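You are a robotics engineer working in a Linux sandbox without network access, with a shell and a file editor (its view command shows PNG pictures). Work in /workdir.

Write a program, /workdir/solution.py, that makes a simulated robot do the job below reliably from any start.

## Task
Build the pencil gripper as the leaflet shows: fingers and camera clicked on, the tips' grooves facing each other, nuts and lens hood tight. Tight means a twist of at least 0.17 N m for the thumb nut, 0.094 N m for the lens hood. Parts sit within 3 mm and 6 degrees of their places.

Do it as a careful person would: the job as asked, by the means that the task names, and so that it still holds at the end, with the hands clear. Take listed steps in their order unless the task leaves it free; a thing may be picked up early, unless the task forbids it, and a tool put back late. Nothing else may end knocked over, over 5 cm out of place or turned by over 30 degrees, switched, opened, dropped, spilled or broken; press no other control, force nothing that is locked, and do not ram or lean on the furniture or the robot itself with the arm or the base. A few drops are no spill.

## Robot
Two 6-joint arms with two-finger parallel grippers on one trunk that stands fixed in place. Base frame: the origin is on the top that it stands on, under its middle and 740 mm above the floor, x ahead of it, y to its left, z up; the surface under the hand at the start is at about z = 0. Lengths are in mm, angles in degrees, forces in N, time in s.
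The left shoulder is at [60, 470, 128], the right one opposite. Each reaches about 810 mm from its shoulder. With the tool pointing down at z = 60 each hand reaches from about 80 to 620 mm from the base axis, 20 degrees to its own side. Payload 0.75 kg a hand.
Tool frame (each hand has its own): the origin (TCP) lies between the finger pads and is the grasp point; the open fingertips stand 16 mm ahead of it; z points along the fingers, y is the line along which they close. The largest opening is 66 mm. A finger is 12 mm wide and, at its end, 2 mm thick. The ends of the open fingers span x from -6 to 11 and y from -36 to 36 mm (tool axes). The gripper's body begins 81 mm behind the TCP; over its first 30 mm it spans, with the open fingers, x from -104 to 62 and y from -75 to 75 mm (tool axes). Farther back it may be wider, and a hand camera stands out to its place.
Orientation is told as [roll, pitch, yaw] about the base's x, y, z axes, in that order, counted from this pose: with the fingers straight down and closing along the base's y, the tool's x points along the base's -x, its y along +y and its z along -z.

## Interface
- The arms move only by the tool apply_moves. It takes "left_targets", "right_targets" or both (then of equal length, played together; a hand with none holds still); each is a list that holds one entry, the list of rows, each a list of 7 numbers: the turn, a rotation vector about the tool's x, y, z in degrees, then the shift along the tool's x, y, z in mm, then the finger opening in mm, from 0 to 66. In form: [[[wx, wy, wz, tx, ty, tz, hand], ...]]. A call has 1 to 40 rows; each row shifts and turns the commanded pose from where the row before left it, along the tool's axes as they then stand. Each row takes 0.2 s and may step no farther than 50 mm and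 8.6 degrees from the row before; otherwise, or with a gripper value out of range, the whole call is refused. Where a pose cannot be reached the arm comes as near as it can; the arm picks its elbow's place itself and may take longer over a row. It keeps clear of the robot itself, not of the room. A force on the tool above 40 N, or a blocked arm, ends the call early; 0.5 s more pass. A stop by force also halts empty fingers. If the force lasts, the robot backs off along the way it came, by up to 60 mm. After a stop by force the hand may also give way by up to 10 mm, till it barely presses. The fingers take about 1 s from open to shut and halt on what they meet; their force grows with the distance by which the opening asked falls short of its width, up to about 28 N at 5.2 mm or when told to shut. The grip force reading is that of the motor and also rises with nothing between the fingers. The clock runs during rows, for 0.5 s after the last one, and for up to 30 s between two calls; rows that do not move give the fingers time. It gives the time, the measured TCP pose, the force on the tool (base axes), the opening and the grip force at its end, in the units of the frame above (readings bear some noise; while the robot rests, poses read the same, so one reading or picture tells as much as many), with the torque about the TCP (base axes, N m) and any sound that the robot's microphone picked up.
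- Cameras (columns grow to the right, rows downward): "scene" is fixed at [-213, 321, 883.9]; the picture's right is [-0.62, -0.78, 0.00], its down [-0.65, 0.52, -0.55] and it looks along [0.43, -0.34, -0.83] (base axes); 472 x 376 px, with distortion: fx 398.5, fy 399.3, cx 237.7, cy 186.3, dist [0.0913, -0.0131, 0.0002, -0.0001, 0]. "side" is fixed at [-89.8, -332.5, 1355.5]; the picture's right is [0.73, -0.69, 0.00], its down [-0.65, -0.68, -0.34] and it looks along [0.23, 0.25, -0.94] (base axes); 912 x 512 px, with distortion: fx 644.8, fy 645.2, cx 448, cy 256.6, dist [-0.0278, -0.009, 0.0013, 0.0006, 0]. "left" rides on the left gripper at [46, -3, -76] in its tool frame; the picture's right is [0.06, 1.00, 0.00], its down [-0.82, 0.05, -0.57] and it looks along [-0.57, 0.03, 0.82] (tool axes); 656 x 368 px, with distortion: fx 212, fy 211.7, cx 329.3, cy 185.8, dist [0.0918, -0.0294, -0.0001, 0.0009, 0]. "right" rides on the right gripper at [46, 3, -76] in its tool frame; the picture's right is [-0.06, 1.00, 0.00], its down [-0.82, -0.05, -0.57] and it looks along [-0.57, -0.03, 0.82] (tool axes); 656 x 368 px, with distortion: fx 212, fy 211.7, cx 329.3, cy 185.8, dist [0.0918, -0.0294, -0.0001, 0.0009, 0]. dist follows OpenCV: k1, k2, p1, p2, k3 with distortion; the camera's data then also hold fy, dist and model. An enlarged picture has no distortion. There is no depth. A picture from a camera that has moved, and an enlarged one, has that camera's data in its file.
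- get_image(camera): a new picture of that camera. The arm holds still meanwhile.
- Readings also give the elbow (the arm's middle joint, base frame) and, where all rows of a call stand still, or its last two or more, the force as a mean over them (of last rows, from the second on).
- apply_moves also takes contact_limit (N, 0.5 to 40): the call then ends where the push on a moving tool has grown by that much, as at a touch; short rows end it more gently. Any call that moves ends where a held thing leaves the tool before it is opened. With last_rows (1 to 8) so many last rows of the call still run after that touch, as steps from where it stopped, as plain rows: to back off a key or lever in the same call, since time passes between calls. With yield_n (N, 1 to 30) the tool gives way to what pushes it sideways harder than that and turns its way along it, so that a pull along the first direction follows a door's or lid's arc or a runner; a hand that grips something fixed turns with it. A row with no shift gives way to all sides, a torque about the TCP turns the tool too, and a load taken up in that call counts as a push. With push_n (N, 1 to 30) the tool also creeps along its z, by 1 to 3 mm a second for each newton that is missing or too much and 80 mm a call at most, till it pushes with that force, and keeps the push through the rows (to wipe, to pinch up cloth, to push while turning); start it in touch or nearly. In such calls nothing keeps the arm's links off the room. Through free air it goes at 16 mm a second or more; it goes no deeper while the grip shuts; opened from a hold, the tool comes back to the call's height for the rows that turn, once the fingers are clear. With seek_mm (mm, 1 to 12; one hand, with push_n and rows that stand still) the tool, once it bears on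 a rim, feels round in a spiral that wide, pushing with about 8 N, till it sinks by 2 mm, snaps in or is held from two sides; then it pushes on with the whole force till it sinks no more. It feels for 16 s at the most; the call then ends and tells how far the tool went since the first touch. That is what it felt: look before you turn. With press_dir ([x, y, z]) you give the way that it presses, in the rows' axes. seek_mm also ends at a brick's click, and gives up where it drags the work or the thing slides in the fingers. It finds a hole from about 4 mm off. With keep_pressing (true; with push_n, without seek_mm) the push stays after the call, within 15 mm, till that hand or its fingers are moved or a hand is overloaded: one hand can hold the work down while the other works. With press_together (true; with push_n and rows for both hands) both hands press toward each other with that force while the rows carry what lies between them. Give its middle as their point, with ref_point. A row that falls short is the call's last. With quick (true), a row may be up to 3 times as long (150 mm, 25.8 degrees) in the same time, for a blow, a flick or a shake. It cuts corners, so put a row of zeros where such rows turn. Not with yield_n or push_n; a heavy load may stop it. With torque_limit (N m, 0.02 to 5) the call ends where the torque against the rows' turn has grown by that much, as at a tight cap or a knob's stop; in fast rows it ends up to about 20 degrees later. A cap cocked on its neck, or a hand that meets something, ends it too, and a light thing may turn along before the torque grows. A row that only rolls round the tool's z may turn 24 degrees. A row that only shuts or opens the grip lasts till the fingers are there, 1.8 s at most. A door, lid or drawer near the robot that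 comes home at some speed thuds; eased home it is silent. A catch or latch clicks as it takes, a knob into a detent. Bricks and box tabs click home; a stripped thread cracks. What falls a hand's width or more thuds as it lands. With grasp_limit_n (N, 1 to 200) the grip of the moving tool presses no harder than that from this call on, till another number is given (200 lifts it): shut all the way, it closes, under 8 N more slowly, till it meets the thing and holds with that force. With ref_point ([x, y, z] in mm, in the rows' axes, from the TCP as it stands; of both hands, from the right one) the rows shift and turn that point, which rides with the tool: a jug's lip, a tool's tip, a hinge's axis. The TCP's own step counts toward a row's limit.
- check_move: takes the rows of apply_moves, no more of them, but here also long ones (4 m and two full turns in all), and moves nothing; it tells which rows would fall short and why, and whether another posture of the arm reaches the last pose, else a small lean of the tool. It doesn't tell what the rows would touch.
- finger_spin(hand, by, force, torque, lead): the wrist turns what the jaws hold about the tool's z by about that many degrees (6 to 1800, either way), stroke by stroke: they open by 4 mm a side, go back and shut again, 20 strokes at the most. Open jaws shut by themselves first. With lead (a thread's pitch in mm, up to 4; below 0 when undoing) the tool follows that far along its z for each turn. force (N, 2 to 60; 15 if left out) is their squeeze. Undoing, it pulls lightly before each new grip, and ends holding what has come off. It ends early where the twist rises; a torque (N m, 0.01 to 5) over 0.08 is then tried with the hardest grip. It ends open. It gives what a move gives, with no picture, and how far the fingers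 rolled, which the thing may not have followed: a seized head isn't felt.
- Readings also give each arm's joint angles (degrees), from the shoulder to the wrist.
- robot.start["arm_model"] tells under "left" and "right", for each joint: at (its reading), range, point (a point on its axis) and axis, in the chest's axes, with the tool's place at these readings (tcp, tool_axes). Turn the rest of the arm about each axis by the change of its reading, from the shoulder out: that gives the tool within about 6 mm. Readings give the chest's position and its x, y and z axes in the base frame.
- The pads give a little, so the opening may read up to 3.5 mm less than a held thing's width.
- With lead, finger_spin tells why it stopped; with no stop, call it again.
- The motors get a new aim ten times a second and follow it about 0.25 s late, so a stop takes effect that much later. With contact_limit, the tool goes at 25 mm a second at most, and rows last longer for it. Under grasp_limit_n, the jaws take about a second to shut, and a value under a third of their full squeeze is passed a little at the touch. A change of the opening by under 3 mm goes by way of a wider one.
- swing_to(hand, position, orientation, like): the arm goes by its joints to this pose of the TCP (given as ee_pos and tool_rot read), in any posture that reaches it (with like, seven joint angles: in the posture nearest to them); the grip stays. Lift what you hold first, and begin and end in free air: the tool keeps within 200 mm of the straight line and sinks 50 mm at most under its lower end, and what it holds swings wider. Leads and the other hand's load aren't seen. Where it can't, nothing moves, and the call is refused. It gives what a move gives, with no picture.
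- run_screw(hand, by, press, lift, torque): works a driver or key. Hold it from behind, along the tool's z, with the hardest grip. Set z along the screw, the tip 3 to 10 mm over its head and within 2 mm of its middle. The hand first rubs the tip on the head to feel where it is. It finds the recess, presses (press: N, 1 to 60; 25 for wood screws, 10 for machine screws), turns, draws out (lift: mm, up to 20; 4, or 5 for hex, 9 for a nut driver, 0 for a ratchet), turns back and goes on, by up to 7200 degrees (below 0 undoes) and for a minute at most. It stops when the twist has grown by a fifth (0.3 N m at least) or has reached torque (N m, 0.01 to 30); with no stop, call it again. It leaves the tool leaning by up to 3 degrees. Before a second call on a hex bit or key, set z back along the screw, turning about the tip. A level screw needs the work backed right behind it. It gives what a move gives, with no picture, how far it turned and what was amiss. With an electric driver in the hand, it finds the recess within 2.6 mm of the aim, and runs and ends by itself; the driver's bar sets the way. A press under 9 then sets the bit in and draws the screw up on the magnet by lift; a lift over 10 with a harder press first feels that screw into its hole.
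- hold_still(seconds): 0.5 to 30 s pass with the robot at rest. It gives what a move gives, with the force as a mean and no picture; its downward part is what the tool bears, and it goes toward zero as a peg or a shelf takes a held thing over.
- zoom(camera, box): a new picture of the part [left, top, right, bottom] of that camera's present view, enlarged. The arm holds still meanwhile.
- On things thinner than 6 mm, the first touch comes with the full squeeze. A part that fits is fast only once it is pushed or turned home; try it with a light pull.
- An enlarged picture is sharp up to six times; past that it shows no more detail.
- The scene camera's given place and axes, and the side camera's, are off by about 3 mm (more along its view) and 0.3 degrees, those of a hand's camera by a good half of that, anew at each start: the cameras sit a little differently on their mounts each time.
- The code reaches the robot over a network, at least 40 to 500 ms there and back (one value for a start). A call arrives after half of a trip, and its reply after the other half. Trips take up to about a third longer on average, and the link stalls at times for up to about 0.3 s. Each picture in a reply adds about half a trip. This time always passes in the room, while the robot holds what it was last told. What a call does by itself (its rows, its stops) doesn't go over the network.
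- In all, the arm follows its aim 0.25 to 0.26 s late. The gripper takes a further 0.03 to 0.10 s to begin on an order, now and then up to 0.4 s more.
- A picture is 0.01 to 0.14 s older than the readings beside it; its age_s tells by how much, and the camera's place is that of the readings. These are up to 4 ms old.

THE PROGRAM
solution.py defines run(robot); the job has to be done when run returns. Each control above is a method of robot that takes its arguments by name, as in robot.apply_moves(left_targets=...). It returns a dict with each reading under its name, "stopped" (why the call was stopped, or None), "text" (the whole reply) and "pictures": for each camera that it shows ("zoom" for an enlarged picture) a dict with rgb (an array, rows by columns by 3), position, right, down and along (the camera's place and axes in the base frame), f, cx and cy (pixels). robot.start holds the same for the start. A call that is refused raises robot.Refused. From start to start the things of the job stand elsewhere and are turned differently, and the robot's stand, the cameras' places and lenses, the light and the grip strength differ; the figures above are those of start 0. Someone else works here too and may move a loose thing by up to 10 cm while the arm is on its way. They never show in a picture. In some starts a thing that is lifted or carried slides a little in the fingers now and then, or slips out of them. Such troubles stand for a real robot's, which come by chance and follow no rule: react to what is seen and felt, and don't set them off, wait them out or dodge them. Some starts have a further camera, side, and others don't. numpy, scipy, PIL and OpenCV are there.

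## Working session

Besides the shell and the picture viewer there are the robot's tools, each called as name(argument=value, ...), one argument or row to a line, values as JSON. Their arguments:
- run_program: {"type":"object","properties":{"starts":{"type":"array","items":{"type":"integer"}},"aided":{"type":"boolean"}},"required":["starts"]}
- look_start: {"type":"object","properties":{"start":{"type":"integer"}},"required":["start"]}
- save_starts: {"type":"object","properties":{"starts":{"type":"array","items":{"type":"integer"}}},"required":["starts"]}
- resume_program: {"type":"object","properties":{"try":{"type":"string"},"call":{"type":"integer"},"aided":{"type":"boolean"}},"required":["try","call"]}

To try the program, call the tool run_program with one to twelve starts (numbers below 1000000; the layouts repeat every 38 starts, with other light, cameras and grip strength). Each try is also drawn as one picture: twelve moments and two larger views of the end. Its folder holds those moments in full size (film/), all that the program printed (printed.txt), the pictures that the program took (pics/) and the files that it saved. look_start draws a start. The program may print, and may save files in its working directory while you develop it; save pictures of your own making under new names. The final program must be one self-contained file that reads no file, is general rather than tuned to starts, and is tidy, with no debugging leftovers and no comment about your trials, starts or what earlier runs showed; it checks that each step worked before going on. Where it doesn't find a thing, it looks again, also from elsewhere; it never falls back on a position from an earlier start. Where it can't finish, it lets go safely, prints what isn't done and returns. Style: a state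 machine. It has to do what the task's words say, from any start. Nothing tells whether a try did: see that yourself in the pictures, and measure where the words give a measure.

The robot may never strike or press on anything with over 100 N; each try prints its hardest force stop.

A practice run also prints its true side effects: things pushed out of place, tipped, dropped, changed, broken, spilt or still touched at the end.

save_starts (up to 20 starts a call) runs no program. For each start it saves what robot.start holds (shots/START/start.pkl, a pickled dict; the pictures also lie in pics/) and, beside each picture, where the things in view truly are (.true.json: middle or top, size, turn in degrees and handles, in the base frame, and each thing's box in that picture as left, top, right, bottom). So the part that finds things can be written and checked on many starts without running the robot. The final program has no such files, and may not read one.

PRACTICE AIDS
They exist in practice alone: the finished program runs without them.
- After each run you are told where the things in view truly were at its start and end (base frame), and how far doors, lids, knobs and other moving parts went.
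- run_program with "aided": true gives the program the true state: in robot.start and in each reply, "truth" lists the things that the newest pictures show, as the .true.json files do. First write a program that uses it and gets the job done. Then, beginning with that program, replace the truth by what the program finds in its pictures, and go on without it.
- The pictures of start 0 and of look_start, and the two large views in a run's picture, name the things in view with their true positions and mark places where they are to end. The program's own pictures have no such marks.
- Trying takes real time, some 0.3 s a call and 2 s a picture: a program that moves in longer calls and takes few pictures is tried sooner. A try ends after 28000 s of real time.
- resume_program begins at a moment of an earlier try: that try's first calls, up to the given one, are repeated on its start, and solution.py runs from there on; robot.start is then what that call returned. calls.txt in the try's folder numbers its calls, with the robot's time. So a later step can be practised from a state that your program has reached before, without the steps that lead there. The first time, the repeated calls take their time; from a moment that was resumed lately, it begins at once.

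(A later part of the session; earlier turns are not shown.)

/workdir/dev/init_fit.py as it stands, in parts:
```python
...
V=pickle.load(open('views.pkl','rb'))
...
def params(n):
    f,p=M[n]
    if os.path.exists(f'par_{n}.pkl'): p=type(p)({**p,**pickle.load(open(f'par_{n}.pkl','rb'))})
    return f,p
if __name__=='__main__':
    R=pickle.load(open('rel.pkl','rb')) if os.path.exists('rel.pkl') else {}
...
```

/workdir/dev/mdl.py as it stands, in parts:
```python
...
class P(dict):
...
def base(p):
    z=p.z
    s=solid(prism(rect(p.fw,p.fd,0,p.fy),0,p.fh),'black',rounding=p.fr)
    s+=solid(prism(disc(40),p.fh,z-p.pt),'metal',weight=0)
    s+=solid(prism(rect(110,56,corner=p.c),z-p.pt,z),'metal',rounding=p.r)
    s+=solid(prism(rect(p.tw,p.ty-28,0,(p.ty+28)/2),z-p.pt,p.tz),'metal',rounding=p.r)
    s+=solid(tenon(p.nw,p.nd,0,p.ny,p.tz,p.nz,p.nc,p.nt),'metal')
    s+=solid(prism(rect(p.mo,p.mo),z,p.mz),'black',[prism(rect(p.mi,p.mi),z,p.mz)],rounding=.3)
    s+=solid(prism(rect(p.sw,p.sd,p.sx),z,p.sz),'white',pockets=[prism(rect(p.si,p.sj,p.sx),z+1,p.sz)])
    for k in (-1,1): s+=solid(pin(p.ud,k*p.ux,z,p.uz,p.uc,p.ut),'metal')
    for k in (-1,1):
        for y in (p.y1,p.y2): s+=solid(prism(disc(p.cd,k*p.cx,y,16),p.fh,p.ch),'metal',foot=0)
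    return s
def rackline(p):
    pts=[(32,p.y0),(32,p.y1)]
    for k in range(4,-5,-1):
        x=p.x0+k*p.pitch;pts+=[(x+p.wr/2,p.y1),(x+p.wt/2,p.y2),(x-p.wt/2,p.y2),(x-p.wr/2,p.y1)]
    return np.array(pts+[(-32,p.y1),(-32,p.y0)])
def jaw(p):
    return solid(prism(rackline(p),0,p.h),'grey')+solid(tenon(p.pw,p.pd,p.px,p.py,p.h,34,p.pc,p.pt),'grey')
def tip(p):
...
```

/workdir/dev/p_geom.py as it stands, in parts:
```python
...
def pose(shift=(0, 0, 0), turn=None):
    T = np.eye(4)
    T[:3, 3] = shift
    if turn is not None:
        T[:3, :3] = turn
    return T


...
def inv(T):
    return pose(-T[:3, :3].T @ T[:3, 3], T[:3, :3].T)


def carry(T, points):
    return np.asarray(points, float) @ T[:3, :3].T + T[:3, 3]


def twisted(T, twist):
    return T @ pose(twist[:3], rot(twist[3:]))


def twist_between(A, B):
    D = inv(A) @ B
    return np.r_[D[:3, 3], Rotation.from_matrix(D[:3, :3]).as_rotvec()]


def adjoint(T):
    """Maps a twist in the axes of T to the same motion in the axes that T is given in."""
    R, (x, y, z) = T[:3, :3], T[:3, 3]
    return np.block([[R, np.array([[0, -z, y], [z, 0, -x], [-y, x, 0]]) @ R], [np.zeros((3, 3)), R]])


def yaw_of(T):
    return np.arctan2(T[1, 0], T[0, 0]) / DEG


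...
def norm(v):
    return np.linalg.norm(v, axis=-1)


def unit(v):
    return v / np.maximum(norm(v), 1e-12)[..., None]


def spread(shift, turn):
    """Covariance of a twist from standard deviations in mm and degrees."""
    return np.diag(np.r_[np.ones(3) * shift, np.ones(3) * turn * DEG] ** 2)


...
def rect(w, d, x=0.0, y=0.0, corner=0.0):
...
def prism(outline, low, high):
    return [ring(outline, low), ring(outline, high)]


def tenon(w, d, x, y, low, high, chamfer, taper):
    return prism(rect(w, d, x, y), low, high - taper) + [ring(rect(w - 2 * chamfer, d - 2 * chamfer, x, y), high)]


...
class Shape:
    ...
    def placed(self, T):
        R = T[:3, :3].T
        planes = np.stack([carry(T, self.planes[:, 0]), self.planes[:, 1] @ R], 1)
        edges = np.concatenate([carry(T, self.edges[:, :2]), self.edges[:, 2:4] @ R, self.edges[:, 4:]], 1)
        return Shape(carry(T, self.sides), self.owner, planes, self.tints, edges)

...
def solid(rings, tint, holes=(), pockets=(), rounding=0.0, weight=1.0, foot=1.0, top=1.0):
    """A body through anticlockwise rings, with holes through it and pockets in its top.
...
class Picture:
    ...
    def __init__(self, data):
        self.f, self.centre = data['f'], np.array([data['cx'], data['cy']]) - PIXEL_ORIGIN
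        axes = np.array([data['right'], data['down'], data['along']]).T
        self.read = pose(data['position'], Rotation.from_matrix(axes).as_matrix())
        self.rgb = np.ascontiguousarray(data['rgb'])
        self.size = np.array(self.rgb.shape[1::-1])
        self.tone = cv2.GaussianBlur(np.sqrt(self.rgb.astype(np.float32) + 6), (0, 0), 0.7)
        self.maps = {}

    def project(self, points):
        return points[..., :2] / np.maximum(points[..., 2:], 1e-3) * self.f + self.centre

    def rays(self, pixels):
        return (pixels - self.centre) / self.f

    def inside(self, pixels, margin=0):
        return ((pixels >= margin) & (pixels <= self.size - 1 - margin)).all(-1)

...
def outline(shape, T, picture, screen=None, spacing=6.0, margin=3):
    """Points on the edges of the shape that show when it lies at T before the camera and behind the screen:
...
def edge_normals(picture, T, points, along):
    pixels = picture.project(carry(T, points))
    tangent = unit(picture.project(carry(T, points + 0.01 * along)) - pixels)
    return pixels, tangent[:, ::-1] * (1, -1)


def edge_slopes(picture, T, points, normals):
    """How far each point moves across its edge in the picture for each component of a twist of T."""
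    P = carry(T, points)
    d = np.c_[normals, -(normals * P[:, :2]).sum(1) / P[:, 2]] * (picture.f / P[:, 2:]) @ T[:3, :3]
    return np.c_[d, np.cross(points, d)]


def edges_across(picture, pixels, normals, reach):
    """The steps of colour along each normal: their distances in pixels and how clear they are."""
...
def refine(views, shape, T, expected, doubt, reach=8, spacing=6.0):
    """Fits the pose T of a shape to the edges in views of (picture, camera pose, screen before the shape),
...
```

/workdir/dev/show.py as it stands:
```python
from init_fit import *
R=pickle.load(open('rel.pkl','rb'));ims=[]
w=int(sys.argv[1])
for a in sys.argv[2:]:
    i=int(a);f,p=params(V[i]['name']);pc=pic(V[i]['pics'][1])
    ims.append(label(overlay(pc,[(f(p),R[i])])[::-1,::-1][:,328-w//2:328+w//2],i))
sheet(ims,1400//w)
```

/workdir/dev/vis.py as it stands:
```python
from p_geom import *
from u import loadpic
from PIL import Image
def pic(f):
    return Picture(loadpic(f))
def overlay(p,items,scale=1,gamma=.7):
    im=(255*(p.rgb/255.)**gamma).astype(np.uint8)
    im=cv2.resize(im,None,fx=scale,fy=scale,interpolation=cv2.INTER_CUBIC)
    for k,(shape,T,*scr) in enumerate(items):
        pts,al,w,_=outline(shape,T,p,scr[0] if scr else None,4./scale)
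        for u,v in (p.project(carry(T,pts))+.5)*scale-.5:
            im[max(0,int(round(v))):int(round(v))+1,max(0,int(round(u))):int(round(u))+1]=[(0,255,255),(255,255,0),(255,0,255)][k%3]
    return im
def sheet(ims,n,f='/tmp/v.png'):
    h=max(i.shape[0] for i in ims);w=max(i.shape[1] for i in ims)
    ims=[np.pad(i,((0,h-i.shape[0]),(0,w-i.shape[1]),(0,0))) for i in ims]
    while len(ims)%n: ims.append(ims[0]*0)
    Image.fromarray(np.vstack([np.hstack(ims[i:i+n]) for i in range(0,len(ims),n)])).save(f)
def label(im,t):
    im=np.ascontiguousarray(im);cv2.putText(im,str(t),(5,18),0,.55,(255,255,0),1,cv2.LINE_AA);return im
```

View /tmp/v.png

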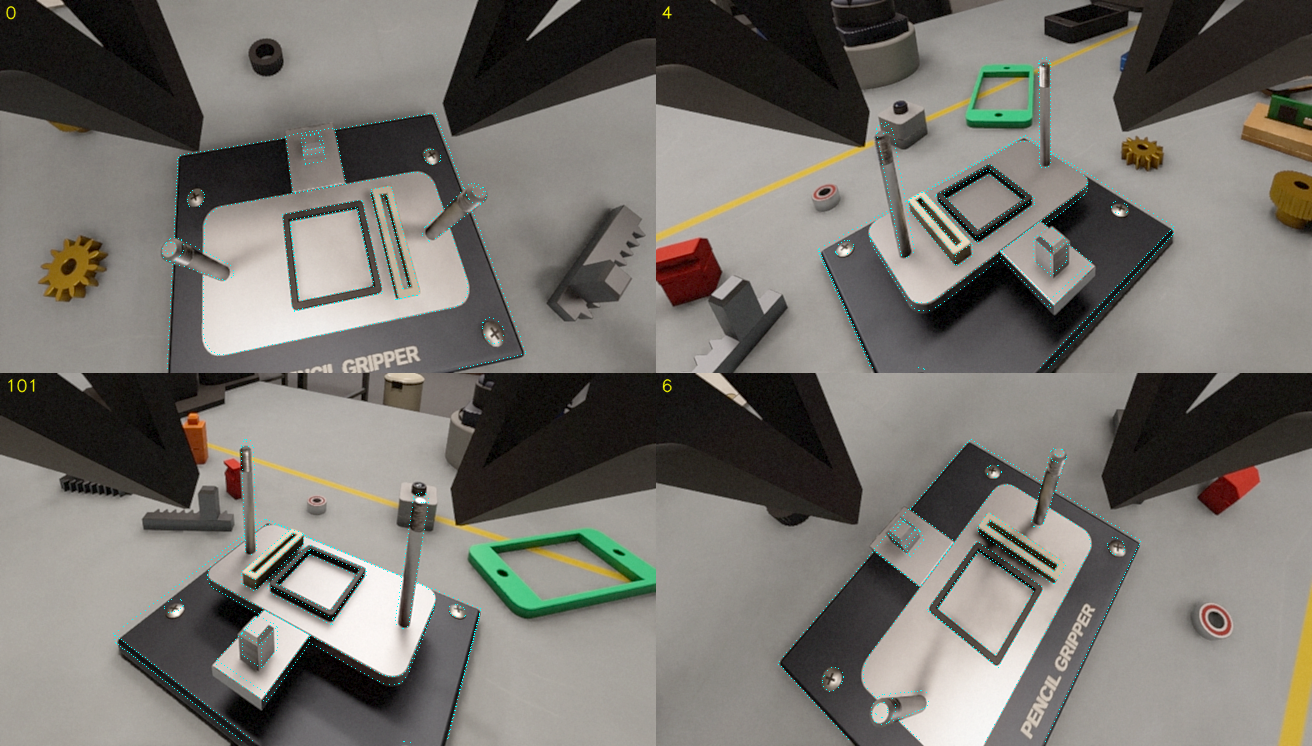

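```bash
cd /workdir/dev; cat > ba.py <<'E'
from init_fit import *
from mdl import P
def pts_of(S,T,e,t,rim=None):
    seen=S.placed(T);a,b,n1,n2,x=seen.edges[e].transpose(1,0,2)
    P_=a+(b-a)*t[:,None];al=unit(b-a);mid=unit(n1+n2);g=unit(np.cross(al,P_));g*=np.sign((g*mid).sum(1))[:,None]
    rim=((n1*a).sum(1)<0)!=((n2*a).sum(1)<0)
    return P_+x[:,:1]*(np.where(rim[:,None],g,mid)-mid*np.sqrt(2/np.maximum(1+(n1*n2).sum(1),.2))[:,None])
def bundle(f,p,views,fixed,reaches=(14,12,9,6,4,4,3,3),sig=2.,doubt=None):
    # views: list of dict(T=pose of body before first camera, pics=[Picture], scr=None|Shape)
    keys=[k for k in p if k not in fixed];p=P(p);p0=np.array([p[k] for k in keys],float)
    for far in reaches:
        S=f(p);SS=[f(P(p,**{k:p[k]+.01})) for k in keys];D=[]
        for v in views:
            d=[]
            for pc in v['pics']:
                C=inv(pc.read)@v['pics'][0].read;T=C@v['T']
                pts,al,w,(e,t)=outline(S,T,pc,v.get('scr'),4)
                if len(pts)==0: continue
                px,nr=edge_normals(pc,T,pts,al);off,cl=edges_across(pc,px,nr,far)
                Jp=np.array([((pc.project(pts_of(s,T,e,t))-px)*nr).sum(1)/.01 for s in SS]).reshape(len(keys),len(pts)).T
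                d.append((edge_slopes(pc,T,pts,nr),Jp,off,cl,w))
            D.append([np.concatenate(x) for x in zip(*d)])
        X=[np.zeros(6) for v in views];y=np.zeros(len(keys));cur=np.array([p[k] for k in keys])
        for blur in np.maximum(.6,far/np.array([2,2,3,3,4,4,5,5])):
            pr=np.array([.3 if k in('r','r0','fr') else sig for k in keys])**-2.
            A=np.diag(pr);b=(p0-cur)*pr;keep=[];Q=[]
            for (J,Jp,off,cl,w),x in zip(D,X):
                m=cl*np.exp(-.5*((off-(J@x+Jp@y)[:,None])/blur)**2);tot=m.sum(1);aim=(m*off).sum(1)/(tot+1e-9);W=w*tot/(tot+.15)/4
                H=J.T@(J*W[:,None])+np.linalg.inv(spread(5,2) if doubt is None else doubt);Hi=np.linalg.inv(H);B=J.T@(Jp*W[:,None]);g=J.T@(W*aim)
                A+=Jp.T@(Jp*W[:,None])-B.T@Hi@B;b+=Jp.T@(W*aim)-B.T@Hi@g;keep.append((Hi,B,g));Q.append(m.max(1)@w/w.sum())
            y=np.linalg.solve(A,b);X=[Hi@(g-B@y) for Hi,B,g in keep]
        for k,d in zip(keys,y): p[k]=float(p[k]+d)
        for v,x in zip(views,X): v['T']=twisted(v['T'],x)
    sd=np.sqrt(np.diag(np.linalg.inv(A)))
    print(' '.join(f'{k}={p[k]:.2f}'+('?' if s>.15 else '') for k,s in zip(keys,sd)));print('   q',np.round(Q,2))
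    return p
FIX=dict(base='z pt ch tz',jaw='y0',tip='',post='',finger='sy',camera='w',nut='',bearing='h',hood='d',motor='',board='',pinion='h',cover='L W kw kd',guide='L W',ring='L W',shell='L W')
if __name__=='__main__':
    R=pickle.load(open('rel.pkl','rb'))
    for n in sys.argv[1:]:
        f,p=params(n);I=[i for i,v in enumerate(V) if v['name']==n and i not in(55,59)]
        views=[dict(T=R[i],pics=[pic(x) for x in V[i]['pics'][1:]]) for i in I]
        print(n,end=': ');p=bundle(f,p,views,FIX[n].split())
        for i,v in zip(I,views): R[i]=v['T']
        pickle.dump(dict(p),open(f'par_{n}.pkl','wb'))
    pickle.dump(R,open('rel.pkl','wb'))
E
time python3 ba.py base; python3 init_fit.py jaw tip post finger camera nut bearing hood motor board pinion cover guide ring shell > /tmp/init.txt; awk '{printf "%s %s %s | ", $1,$2,$4}' /tmp/init.txt; echo; time python3 ba.py jaw tip post finger camera nut bearing hood motor board pinion cover guide ring shell; python3 show.py 340 19 25 28 31 37 39 58 46 52 62 66 72 78 85 90 96
```

```text
base: fw=149.95 fd=115.37 fy=8.03 fh=3.87 fr=0.97 c=7.97 r=-0.36 tw=25.86 ty=60.43 nw=10.05 nd=10.00 ny=48.00 nz=40.45 nc=1.47 nt=2.32 mo=36.48 mi=31.35 mz=29.54 sw=9.29 sd=42.61 sx=28.04 sz=32.13 si=3.06 sj=36.83 ud=5.76 ux=46.17 uz=89.43 uc=0.90 ut=1.18 cd=7.80 cx=62.81 y1=-40.06 y2=39.23
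   q [0.57 0.62 0.57 0.65 0.47 0.53 0.61 0.57 0.63 0.51 0.59 0.65 0.6  0.61
 0.59 0.56]
jaw 10 0.30 | jaw 11 0.12 | jaw 12 0.26 | jaw 13 0.39 | jaw 14 0.26 | jaw 15 0.29 | jaw 16 0.27 | jaw 17 0.28 | jaw 18 0.25 | jaw 19 0.27 | jaw 20 0.30 | jaw 21 0.33 | jaw 22 0.24 | jaw 23 0.28 | tip 24 0.72 | tip 25 0.56 | tip 26 0.63 | tip 27 0.68 | tip 28 0.67 | post 29 0.70 | post 30 0.72 | post 31 0.61 | post 32 0.76 | post 33 0.57 | post 34 0.64 | finger 35 0.64 | finger 36 0.52 | finger 37 0.43 | finger 38 0.56 | finger 39 0.57 | finger 40 0.52 | finger 41 0.62 | finger 42 0.54 | finger 43 0.72 | camera 55 0.59 | camera 56 0.62 | camera 57 0.56 | camera 58 0.57 | nut 44 0.47 | nut 45 0.51 | nut 46 0.52 | nut 47 0.55 | nut 48 0.53 | nut 49 0.53 | bearing 50 0.67 | bearing 51 0.76 | bearing 52 0.76 | bearing 53 0.77 | bearing 54 0.77 | hood 59 0.55 | hood 60 0.51 | hood 61 0.52 | hood 62 0.54 | hood 63 0.66 | motor 64 0.64 | motor 65 0.61 | motor 66 0.65 | motor 67 0.62 | motor 68 0.62 | board 69 0.57 | board 70 0.60 | board 71 0.59 | board 72 0.56 | board 73 0.52 | board 74 0.50 | board 75 0.49 | board 76 0.64 | pinion 77 0.70 | pinion 78 0.72 | pinion 79 0.72 | pinion 80 0.69 | pinion 81 0.70 | pinion 82 0.70 | pinion 83 0.69 | cover 84 0.49 | cover 85 0.60 | cover 86 0.56 | cover 87 0.53 | cover 88 0.53 | guide 89 0.69 | guide 90 0.64 | guide 91 0.66 | guide 92 0.67 | guide 93 0.59 | guide 94 0.63 | ring 96 0.64 | ring 97 0.72 | ring 98 0.66 | ring 99 0.67 | ring 100 0.61 | shell 95 0.70 | 
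jaw: y1=2.62 y2=5.89 x0=-0.75 pitch=6.69 wr=0.14? wt=-0.09 h=10.22 pw=12.09 pd=8.85 px=14.76 py=-1.99 pc=1.50? pt=0.41?
   q [0.26 0.13 0.16 0.35 0.17 0.26 0.2  0.21 0.22 0.21 0.2  0.21 0.16 0.26]
tip: w=14.47 d=18.15 w0=14.33 d0=18.11 z1=16.15 g0=19.19 g1=27.01 gx=4.32 tx=-1.97 tz=24.17 r=0.32 r0=1.19?
   q [0.69 0.66 0.66 0.71 0.69]
post: w=18.75 d=18.53 h=40.17 r=1.33? tw=8.87 td=8.84 c=1.48 t=2.21
   q [0.66 0.73 0.58 0.83 0.6  0.55]
finger: sw=18.08 sd=15.01 sh=17.45 bw=11.53 bd=18.74 by=-6.42 bh=17.65 tw=7.67 td=11.45 ty=-8.13 c=1.44 t=2.16 r=0.79?
   q [0.69 0.76 0.66 0.65 0.72 0.62 0.64 0.67 0.85]
camera: d=28.05 c=4.41 h=23.91? r=0.36 ld=11.24 lh=31.69? lc=1.22 lt=1.71
   q [0.66 0.52 0.61]
nut: bd=14.01 bh=12.02 d=24.33 hole=6.80
   q [0.32 0.61 0.59 0.62 0.57 0.6 ]
bearing: d=15.06 hole=7.36 r=0.12 ro=14.95 ri=9.53
   q [0.43 0.8  0.74 0.65 0.65]
hood: h=12.27 hole=11.17
   q [0.7  0.75 0.7  0.64]
motor: w=30.06? z1=5.82 z2=23.08? h=29.67? r=1.11? sd=4.80 c=2.77? t=1.67?
   q [0.68 0.63 0.67 0.63 0.67]
board: t=2.47 ct=1.54 cw=9.90 cy=-7.02 c0=14.02 c1=26.95 mt=1.84 mw=10.02 my=8.01 m0=17.84 m1=21.87 hw=40.37 hd=56.44 hh=12.52 r=0.55?
   q [0.82 0.72 0.69 0.76 0.75 0.79 0.42 0.83]
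pinion: r0=9.84 r1=12.65 r2=14.58 w0=1.32 w1=1.30 w2=0.53 hole=7.13
   q [0.47 0.68 0.79 0.72 0.75 0.74 0.73]
cover: c=8.25? hole=7.00? hx=46.12 r=-0.03 sw=58.06? sd=10.83 sy=19.18 bd=16.99?
   q [0.67 0.82 0.57 0.64 0.69]
guide: c=7.87? hole=6.72? hx=46.13 r=0.38 fz=5.18 ch=8.13? ww=76.44 wd=48.70? bx=17.20 bd=18.90 bz=14.77
   q [0.7  0.77 0.7  0.73 0.73 0.75]
ring: c=8.19? hole=6.28? hx=45.95 r=0.65 ww=75.85? wd=47.88?
   q [0.66 0.89 0.75 0.77 0.76]
shell: c=9.66? hole=7.27? hx=45.77? r=0.24? ww=75.73? wd=48.65?
   q [0.58]
real	0m24.511s
user	0m27.249s
sys	0m0.376s

real	0m8.118s
user	0m8.221s
sys	0m0.084s
```

View /tmp/v.png

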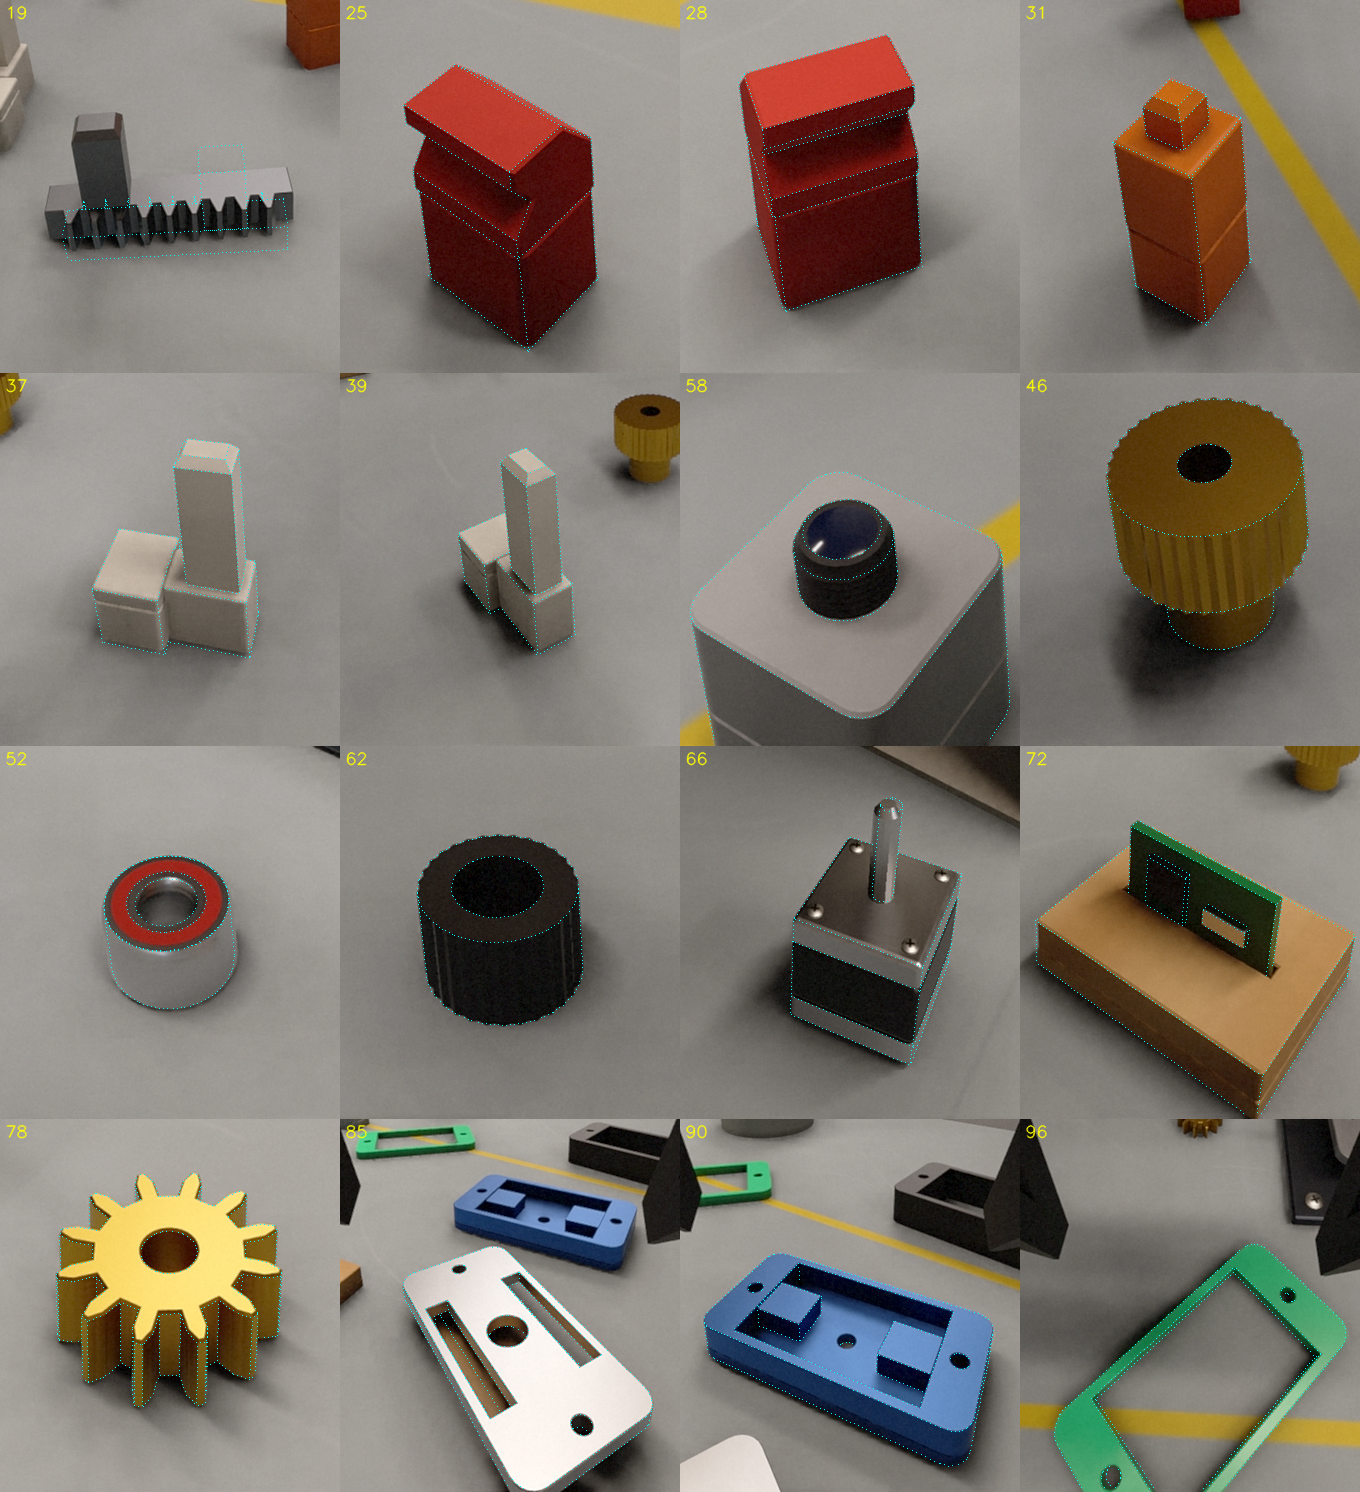

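```bash
cd /workdir/dev; python3 - <<'E'
s=open('mdl.py').read()
s=s.replace("solid(prism(rackline(p),0,p.h),'grey')+solid(tenon(p.pw,p.pd,p.px,p.py,","solid(prism(-rackline(p),0,p.h),'grey')+solid(tenon(p.pw,p.pd,-p.px,-p.py,")
s=s.replace("solid(prism(rect(110,56,corner=p.c),z-p.pt,z),'metal',rounding=p.r)","solid(prism(rect(p.L,p.W,corner=p.c),z-p.pt,z),'metal',rounding=p.r)").replace("P(z=24,","P(L=110,W=56,z=24,")
open('mdl.py','w').write(s)
s=open('p_geom.py').read()
s=s.replace("""        self.size = np.array(self.rgb.shape[1::-1])
""","""        self.size = np.array(self.rgb.shape[1::-1])
        if 'dist' in data:
            lens = np.array([[self.f, 0, self.centre[0]], [0, data['fy'], self.centre[1]], [0, 0, 1]])
            ideal = np.array([[self.f, 0, self.centre[0]], [0, self.f, self.centre[1]], [0, 0, 1]])
            grid = cv2.initUndistortRectifyMap(lens, np.array(data['dist'], float), None, ideal, tuple(self.size), cv2.CV_32FC1)
            self.rgb = cv2.remap(self.rgb, *grid, cv2.INTER_CUBIC, borderMode=cv2.BORDER_REPLICATE)
""")
open('p_geom.py','w').write(s)
E
rm par_jaw.pkl; python3 init_fit.py jaw | awk '{printf "%s %s | ", $2,$4}'; python3 ba.py jaw
cat > pixo.py <<'E'
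from init_fit import *
# offset between plain and zoom pictures
out=[]
for v in V[::3]:
    a=pic(v['pics'][0]);b=pic(v['pics'][1]);k=b.f/a.f
    if np.abs(a.read-b.read).max()>.11: continue
    g=cv2.GaussianBlur(b.tone.mean(2),(0,0),k*.9)
    yy,xx=np.mgrid[:368,:656].astype(np.float32);px=b.project(np.dstack([a.rays(np.dstack([xx,yy])),np.ones_like(xx)])@(inv(b.read)@a.read)[:3,:3].T).astype(np.float32)
    w=cv2.remap(g,px,None,cv2.INTER_LINEAR);m=b.inside(px,20).astype(np.uint8)
    Wm=np.eye(2,3,dtype=np.float32);cv2.findTransformECC(a.tone.mean(2),w,Wm,cv2.MOTION_TRANSLATION,(3,50,1e-5),m,1);out.append([k,*Wm[:,2]])
out=np.array(out);print(len(out),out.mean(0),out.std(0));print(out[:8].round(2))
E
python3 pixo.py
```

```text
10 0.71 | 11 0.78 | 12 0.65 | 13 0.73 | 14 0.73 | 15 0.79 | 16 0.68 | 17 0.72 | 18 0.66 | 19 0.77 | 20 0.67 | 21 0.68 | 22 0.62 | 23 0.69 | jaw: y1=2.23 y2=6.64 x0=-0.02 pitch=6.30 wr=4.07 wt=1.13 h=9.88 pw=12.02 pd=8.98 px=16.05 py=-2.10 pc=1.45 pt=2.39
   q [0.6  0.78 0.67 0.67 0.7  0.71 0.63 0.74 0.63 0.66 0.66 0.68 0.62 0.7 ]
36 [ 3.56961478  0.04405779 -0.02460926] [1.65249172 0.08750546 0.15126508]
[[ 1.76  0.17  0.17]
 [ 1.79  0.05  0.1 ]
 [ 1.76  0.14  0.08]
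 [ 1.79  0.05  0.13]
 [ 2.94  0.14 -0.13]
 [ 2.94 -0.02 -0.03]
 [ 2.43  0.05 -0.07]
 [ 2.94  0.17 -0.08]]
```

```bash
cd /workdir/dev; cat > gba.py <<'E'
from ba import *
R=pickle.load(open('rel.pkl','rb'))
keys=list(POSE);W={k:POSE[k].copy() for k in keys}
PC=[[pic(f) for f in v['pics']] for v in V]
mask={}
for s in('left','right'):
    g=np.percentile([p[0].rgb.mean(2) for p,v in zip(PC,V) if v['side']==s],85,axis=0)<45
    g=g.astype(np.uint8);g[235:]=1;mask[s]=cv2.dilate(cv2.morphologyEx(g,cv2.MORPH_CLOSE,np.ones((45,45))),np.ones((7,7)))
for k in keys:
    if k[0] in('base','camera','hood') or k[1]==402:
        Ts=[PC[i][1].read@R[i] for i,v in enumerate(V) if (v['name'],v['X'][0])==k and i not in(55,59)]
        print(k,[round(yaw_of(T)) for T in Ts])
W['base',272]=at(266,-55,0,-89);W['camera',144]=at(144,-38,0,yaw_of(PC[57][1].read@R[57])-5);W['finger',402]=at(394,-348,0,yaw_of(PC[41][1].read@R[41])-5)
PAR={n:params(n)[1] for n in M}
FX=dict(base='ch tz pt',jaw='y0',finger='sy',cover='L W',guide='L W',ring='L W',shell='L W')
KEY={n:[k for k in PAR[n] if k not in FX.get(n,'').split()] for n in M}
use=[i for i in range(len(V)) if i not in(55,59)]
# camera correction E_i: true = read @ E
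E={}
if os.path.exists('gba.pkl'): E,W,PAR=pickle.load(open('gba.pkl','rb'))
else:
  for i in use:
    v=V[i];k=(v['name'],v['X'][0]);scene=sum(M[q[0]][0](PAR[q[0]]).placed(W[q]) for q in keys if norm(W[q][:2,3]-W[k][:2,3])<260)
    p=PC[i][0];c=carry(W[k],[0,0,15]);cc=carry(inv(p.read)@PC[i][1].read@R[i],[0,0,15]);best=None
    for y in ((3,6) if v['side']=='right' else (-1,2)):
        T=inv(p.read)@at(yaw=y);T=pose(cc-carry(T,c))@T;T=T@pose(c);S=scene.placed(pose(-c))
        F=refine([(p,np.eye(4),None)],S,T,T,spread(3,3),10,4);F=refine([(p,np.eye(4),None)],S,F.T,T,spread(3,3),6,4)
        if best is None or F.quality>best.quality: best=F
    E[i]=inv(p.read)@inv(best.T@pose(-c))
oW={k:3*j for j,k in enumerate(keys)};o=3*len(keys);oP={}
for n in M: oP[n]=o;o+=len(KEY[n])
N=o
for far,shape in eval(sys.argv[1]):
    S={n:M[n][0](PAR[n]) for n in M};SS={n:[M[n][0](P(PAR[n],**{k:PAR[n][k]+.01})) for k in KEY[n]] for n in M} if shape else None
    D={}
    for i in use:
        v=V[i];me=(v['name'],v['X'][0]);D[i]=[]
        for j,pc in enumerate(PC[i]):
            C=pc.read@E[i]
            for k in keys:
                if norm(W[k][:2,3]-C[:2,3])>330 or (j and k!=me): continue
                T=inv(C)@W[k];pts,al,w,(e,t)=outline(S[k[0]],T,pc,None,4 if j else 3)
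                if len(pts)<5: continue
                px,nr=edge_normals(pc,T,pts,al);off,cl=edges_across(pc,px,nr,int(min(20,far*(pc.f/400 if j else .6)))+1)
                if j==0: w=w*(1-mask[v['side']][px[:,1].astype(int),px[:,0].astype(int)])*.6
                J=edge_slopes(pc,T,pts,nr);Jc=-J@adjoint(inv(T));cols=list(range(oW[k],oW[k]+3));Jg=J[:,[0,1,5]]
                if j and shape:
                    Jg=np.c_[Jg,np.array([((pc.project(pts_of(s,T,e,t))-px)*nr).sum(1)/.01 for s in SS[k[0]]]).T];cols+=list(range(oP[k[0]],oP[k[0]]+len(KEY[k[0]])))
                D[i].append((Jc,Jg,np.array(cols),off,cl,w,off.shape[1]//2))
    X={i:np.zeros(6) for i in use};y=np.zeros(N)
    for div in (2,2,3,3,4,5):
        pr=np.ones(N)*4.;b=np.zeros(N)
        for k in keys:
            if not(k[0] in('base','camera','hood') or k[1]==402):
                pr[oW[k]:oW[k]+3]=[30,30,3/DEG**2];b[oW[k]:oW[k]+3]=pr[oW[k]:oW[k]+3]*twist_between(W[k],POSE[k])[[0,1,5]]
            else: pr[oW[k]:oW[k]+3]=[.05,.05,100]
        for n in M:
            for j,k in enumerate(KEY[n]):
                if k in('r','r0','fr'): pr[oP[n]+j]=30;b[oP[n]+j]=30*(M[n][1][k]-PAR[n][k])
        A=np.diag(pr);keep={};Q={}
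        for i in use:
            H=np.linalg.inv(spread(5,2));B=np.zeros((6,N));g=np.zeros(6);q=[]
            for Jc,Jg,cols,off,cl,w,rr in D[i]:
                m=cl*np.exp(-.5*((off-(Jc@X[i]+Jg@y[cols])[:,None])/max(.6,rr/div))**2);tot=m.sum(1);aim=(m*off).sum(1)/(tot+1e-9);w_=w*tot/(tot+.15)/4
                H+=Jc.T@(Jc*w_[:,None]);B[:,cols]+=Jc.T@(Jg*w_[:,None]);g+=Jc.T@(w_*aim);A[np.ix_(cols,cols)]+=Jg.T@(Jg*w_[:,None]);b[cols]+=Jg.T@(w_*aim);q.append((m.max(1)@w,w.sum()))
            Hi=np.linalg.inv(H);A-=B.T@Hi@B;b-=B.T@Hi@g;keep[i]=Hi,B,g;q=np.sum(q,0);Q[i]=q[0]/q[1]
        y=np.linalg.solve(A,b)
        for i,(Hi,B,g) in keep.items(): X[i]=Hi@(g-B@y)
    for i in use: E[i]=twisted(E[i],X[i])
    for k in keys: d=y[oW[k]:oW[k]+3];W[k]=W[k]@at(d[0],d[1],0,d[2]/DEG)
    for n in M:
        for j,k in enumerate(KEY[n]): PAR[n][k]=float(PAR[n][k]+y[oP[n]+j])
    print(far,'%.3f'%np.mean(list(Q.values())),[i for i in Q if Q[i]<.4])
pickle.dump((E,W,PAR),open('gba.pkl','wb'))
for i in use: R[i]=inv(PC[i][1].read@E[i])@W[V[i]['name'],V[i]['X'][0]]
pickle.dump(R,open('rel.pkl','wb'))
for n in M: pickle.dump(dict(PAR[n]),open(f'par_{n}.pkl','wb'));print(n,' '.join(f'{k}={PAR[n][k]:.2f}' for k in KEY[n]))
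print([(k[0],*W[k][:2,3].round(1).tolist(),round(float(yaw_of(W[k])),1)) for k in keys if k[0] in('base','camera','hood') or k[1]==402])
E
time python3 gba.py "[(12,0),(9,0),(7,0),(7,1),(6,1),(5,1),(4,1),(3,1),(3,1),(2,1),(2,1)]"
```

```text
('base', 272) [-84, -85, -85, -84, -84, -84, -84, -84, -84, -86, -88, -89, -90, -88, -89, -91]
('finger', 402) [-163, -163, -163, -162, -162]
('camera', 144) [23, 23, 23]
('hood', 372) [1, -2, -1, -2]
12 0.770 []
9 0.749 [60, 63]
7 0.726 [60, 63]
7 0.723 [63]
6 0.699 [63]
5 0.696 [63]
4 0.651 [63, 77, 79, 81, 82, 83]
3 0.634 [63, 77, 79, 82, 83]
3 0.638 [63, 77, 79, 82, 83]
2 0.608 [57, 60, 63, 77, 79, 82, 83]
2 0.611 [57, 60, 63, 77, 79, 82, 83]
base L=107.88 W=54.74 z=23.94 fw=146.85 fd=112.89 fy=7.84 fh=3.32 fr=-0.64 c=7.77 r=-0.42 tw=25.05 ty=59.40 nw=9.86 nd=9.84 ny=47.11 nz=39.97 nc=1.45 nt=2.29 mo=35.83 mi=30.77 mz=29.15 sw=8.73 sd=41.83 sx=27.49 sz=31.88 si=3.09 sj=36.18 ud=5.59 ux=45.28 uz=86.80 uc=-0.17 ut=1.01 cd=5.67 cx=60.94 y1=-40.37 y2=39.20
jaw y1=2.24 y2=6.64 x0=0.07 pitch=6.28 wr=4.03 wt=1.11 h=9.79 pw=11.99 pd=8.95 px=16.06 py=-2.23 pc=1.47 pt=2.49
tip w=14.64 d=18.32 w0=14.32 d0=18.19 z1=15.69 g0=19.15 g1=26.97 gx=4.30 tx=-2.09 tz=24.05 r=0.32 r0=0.76
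post w=18.82 d=18.60 h=40.12 r=1.13 tw=8.91 td=8.89 c=1.45 t=2.16
finger sw=18.93 sd=15.74 sh=16.70 bw=12.08 bd=19.36 by=-7.26 bh=16.63 tw=7.98 td=11.98 ty=-8.99 c=1.46 t=2.26 r=0.89
camera w=28.27 d=28.24 c=4.41 h=23.97 r=0.40 ld=11.39 lh=30.69 lc=1.17 lt=0.97
nut bd=13.60 bh=12.16 d=23.70 hole=6.60
bearing d=15.43 h=9.30 hole=7.31 r=0.31 ro=15.22 ri=7.61
hood d=19.73 h=12.58 hole=11.26
motor w=29.77 z1=6.03 z2=23.64 h=30.20 r=1.24 sd=5.87 c=4.33 t=2.44
board t=2.45 ct=1.52 cw=9.93 cy=-6.97 c0=13.98 c1=26.95 mt=1.81 mw=9.95 my=8.00 m0=17.81 m1=21.84 hw=40.12 hd=56.10 hh=12.58 r=0.47
pinion r0=9.36 r1=12.02 r2=12.02 w0=1.28 w1=1.96 w2=1.91 h=9.52 hole=7.25
cover c=8.48 hole=6.78 hx=46.05 r=0.28 sw=57.74 sd=10.61 sy=19.08 bd=16.73 kw=70.09 kd=40.28
guide c=7.81 hole=6.64 hx=46.16 r=0.44 fz=5.08 ch=8.01 ww=76.43 wd=48.45 bx=17.20 bd=18.80 bz=14.81
ring c=8.15 hole=6.31 hx=45.98 r=0.58 ww=75.89 wd=48.05
shell c=8.25 hole=7.01 hx=45.90 r=0.45 ww=76.08 wd=48.15
[('base', 269.9, -50.1, -89.9), ('finger', 390.5, -350.6, -168.4), ('camera', 145.6, -36.8, 17.4), ('hood', 394.3, -30.4, 16.4)]
real	1m14.535s
user	1m19.860s
sys	0m2.146s
```

```bash
cd /workdir/dev; python3 - <<'E'
import pickle
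from ba import *
R=pickle.load(open('rel.pkl','rb'))
p=dict(L=110,W=56,z=28,fw=150,fd=115.4,fy=8,fh=8,fr=1,pt=6,c=8,r=.5,tw=26,ty=60.4,tz=28,nw=10,nd=10,ny=48,nz=44.4,nc=1.5,nt=2.3,mo=36.5,mi=31.3,mz=33.3,sw=9.3,sd=42.6,sx=28,sz=36,si=3.1,sj=36.8,ud=5.8,ux=46,uz=94,uc=1.3,ut=1.8,cd=8,cx=63,y1=-40,y2=40,ch=9)
pickle.dump(p,open('par_base.pkl','wb'));f,p=params('base')
I=[i for i,v in enumerate(V) if v['name']=='base'];views=[]
for i in I:
    pcs=[pic(x) for x in V[i]['pics'][1:]];T=R[i]@at(z=-7);F=refine([(pcs[0],np.eye(4),None)],f(p),T,T,spread(5,2),10);views.append(dict(T=F.T,pics=pcs))
p=bundle(f,p,views,'z L W ch fr r'.split(),(6,6,5,4,4,3,3))
for i,v in zip(I,views): R[i]=v['T']
pickle.dump(dict(p),open('par_base.pkl','wb'));pickle.dump(R,open('rel.pkl','wb'))
ims=[]
for i,j in ((106,2),(106,3),(106,5),(4,2),(4,4),(101,5)):
    pc=pic(V[i]['pics'][j]);ims.append(overlay(pc,[(f(p),R[i])],gamma=.55)[::-1,::-1])
sheet(ims,2)
E
```

```text
fw=150.45 fd=116.25 fy=7.94 fh=6.87 pt=6.44 c=7.92 tw=25.99 ty=60.86 tz=27.67 nw=10.12 nd=10.09 ny=48.18 nz=43.79 nc=1.51 nt=2.29 mo=36.97 mi=31.05 mz=32.48 sw=9.29 sd=42.70 sx=28.09 sz=35.45 si=3.05 sj=36.96 ud=5.80 ux=46.14 uz=92.94 uc=0.91 ut=1.56 cd=9.03 cx=64.24 y1=-40.12 y2=40.13
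   q [0.62 0.67 0.65 0.7  0.53 0.66 0.7  0.69 0.66 0.64 0.61 0.65 0.64 0.66
 0.64 0.62]
```

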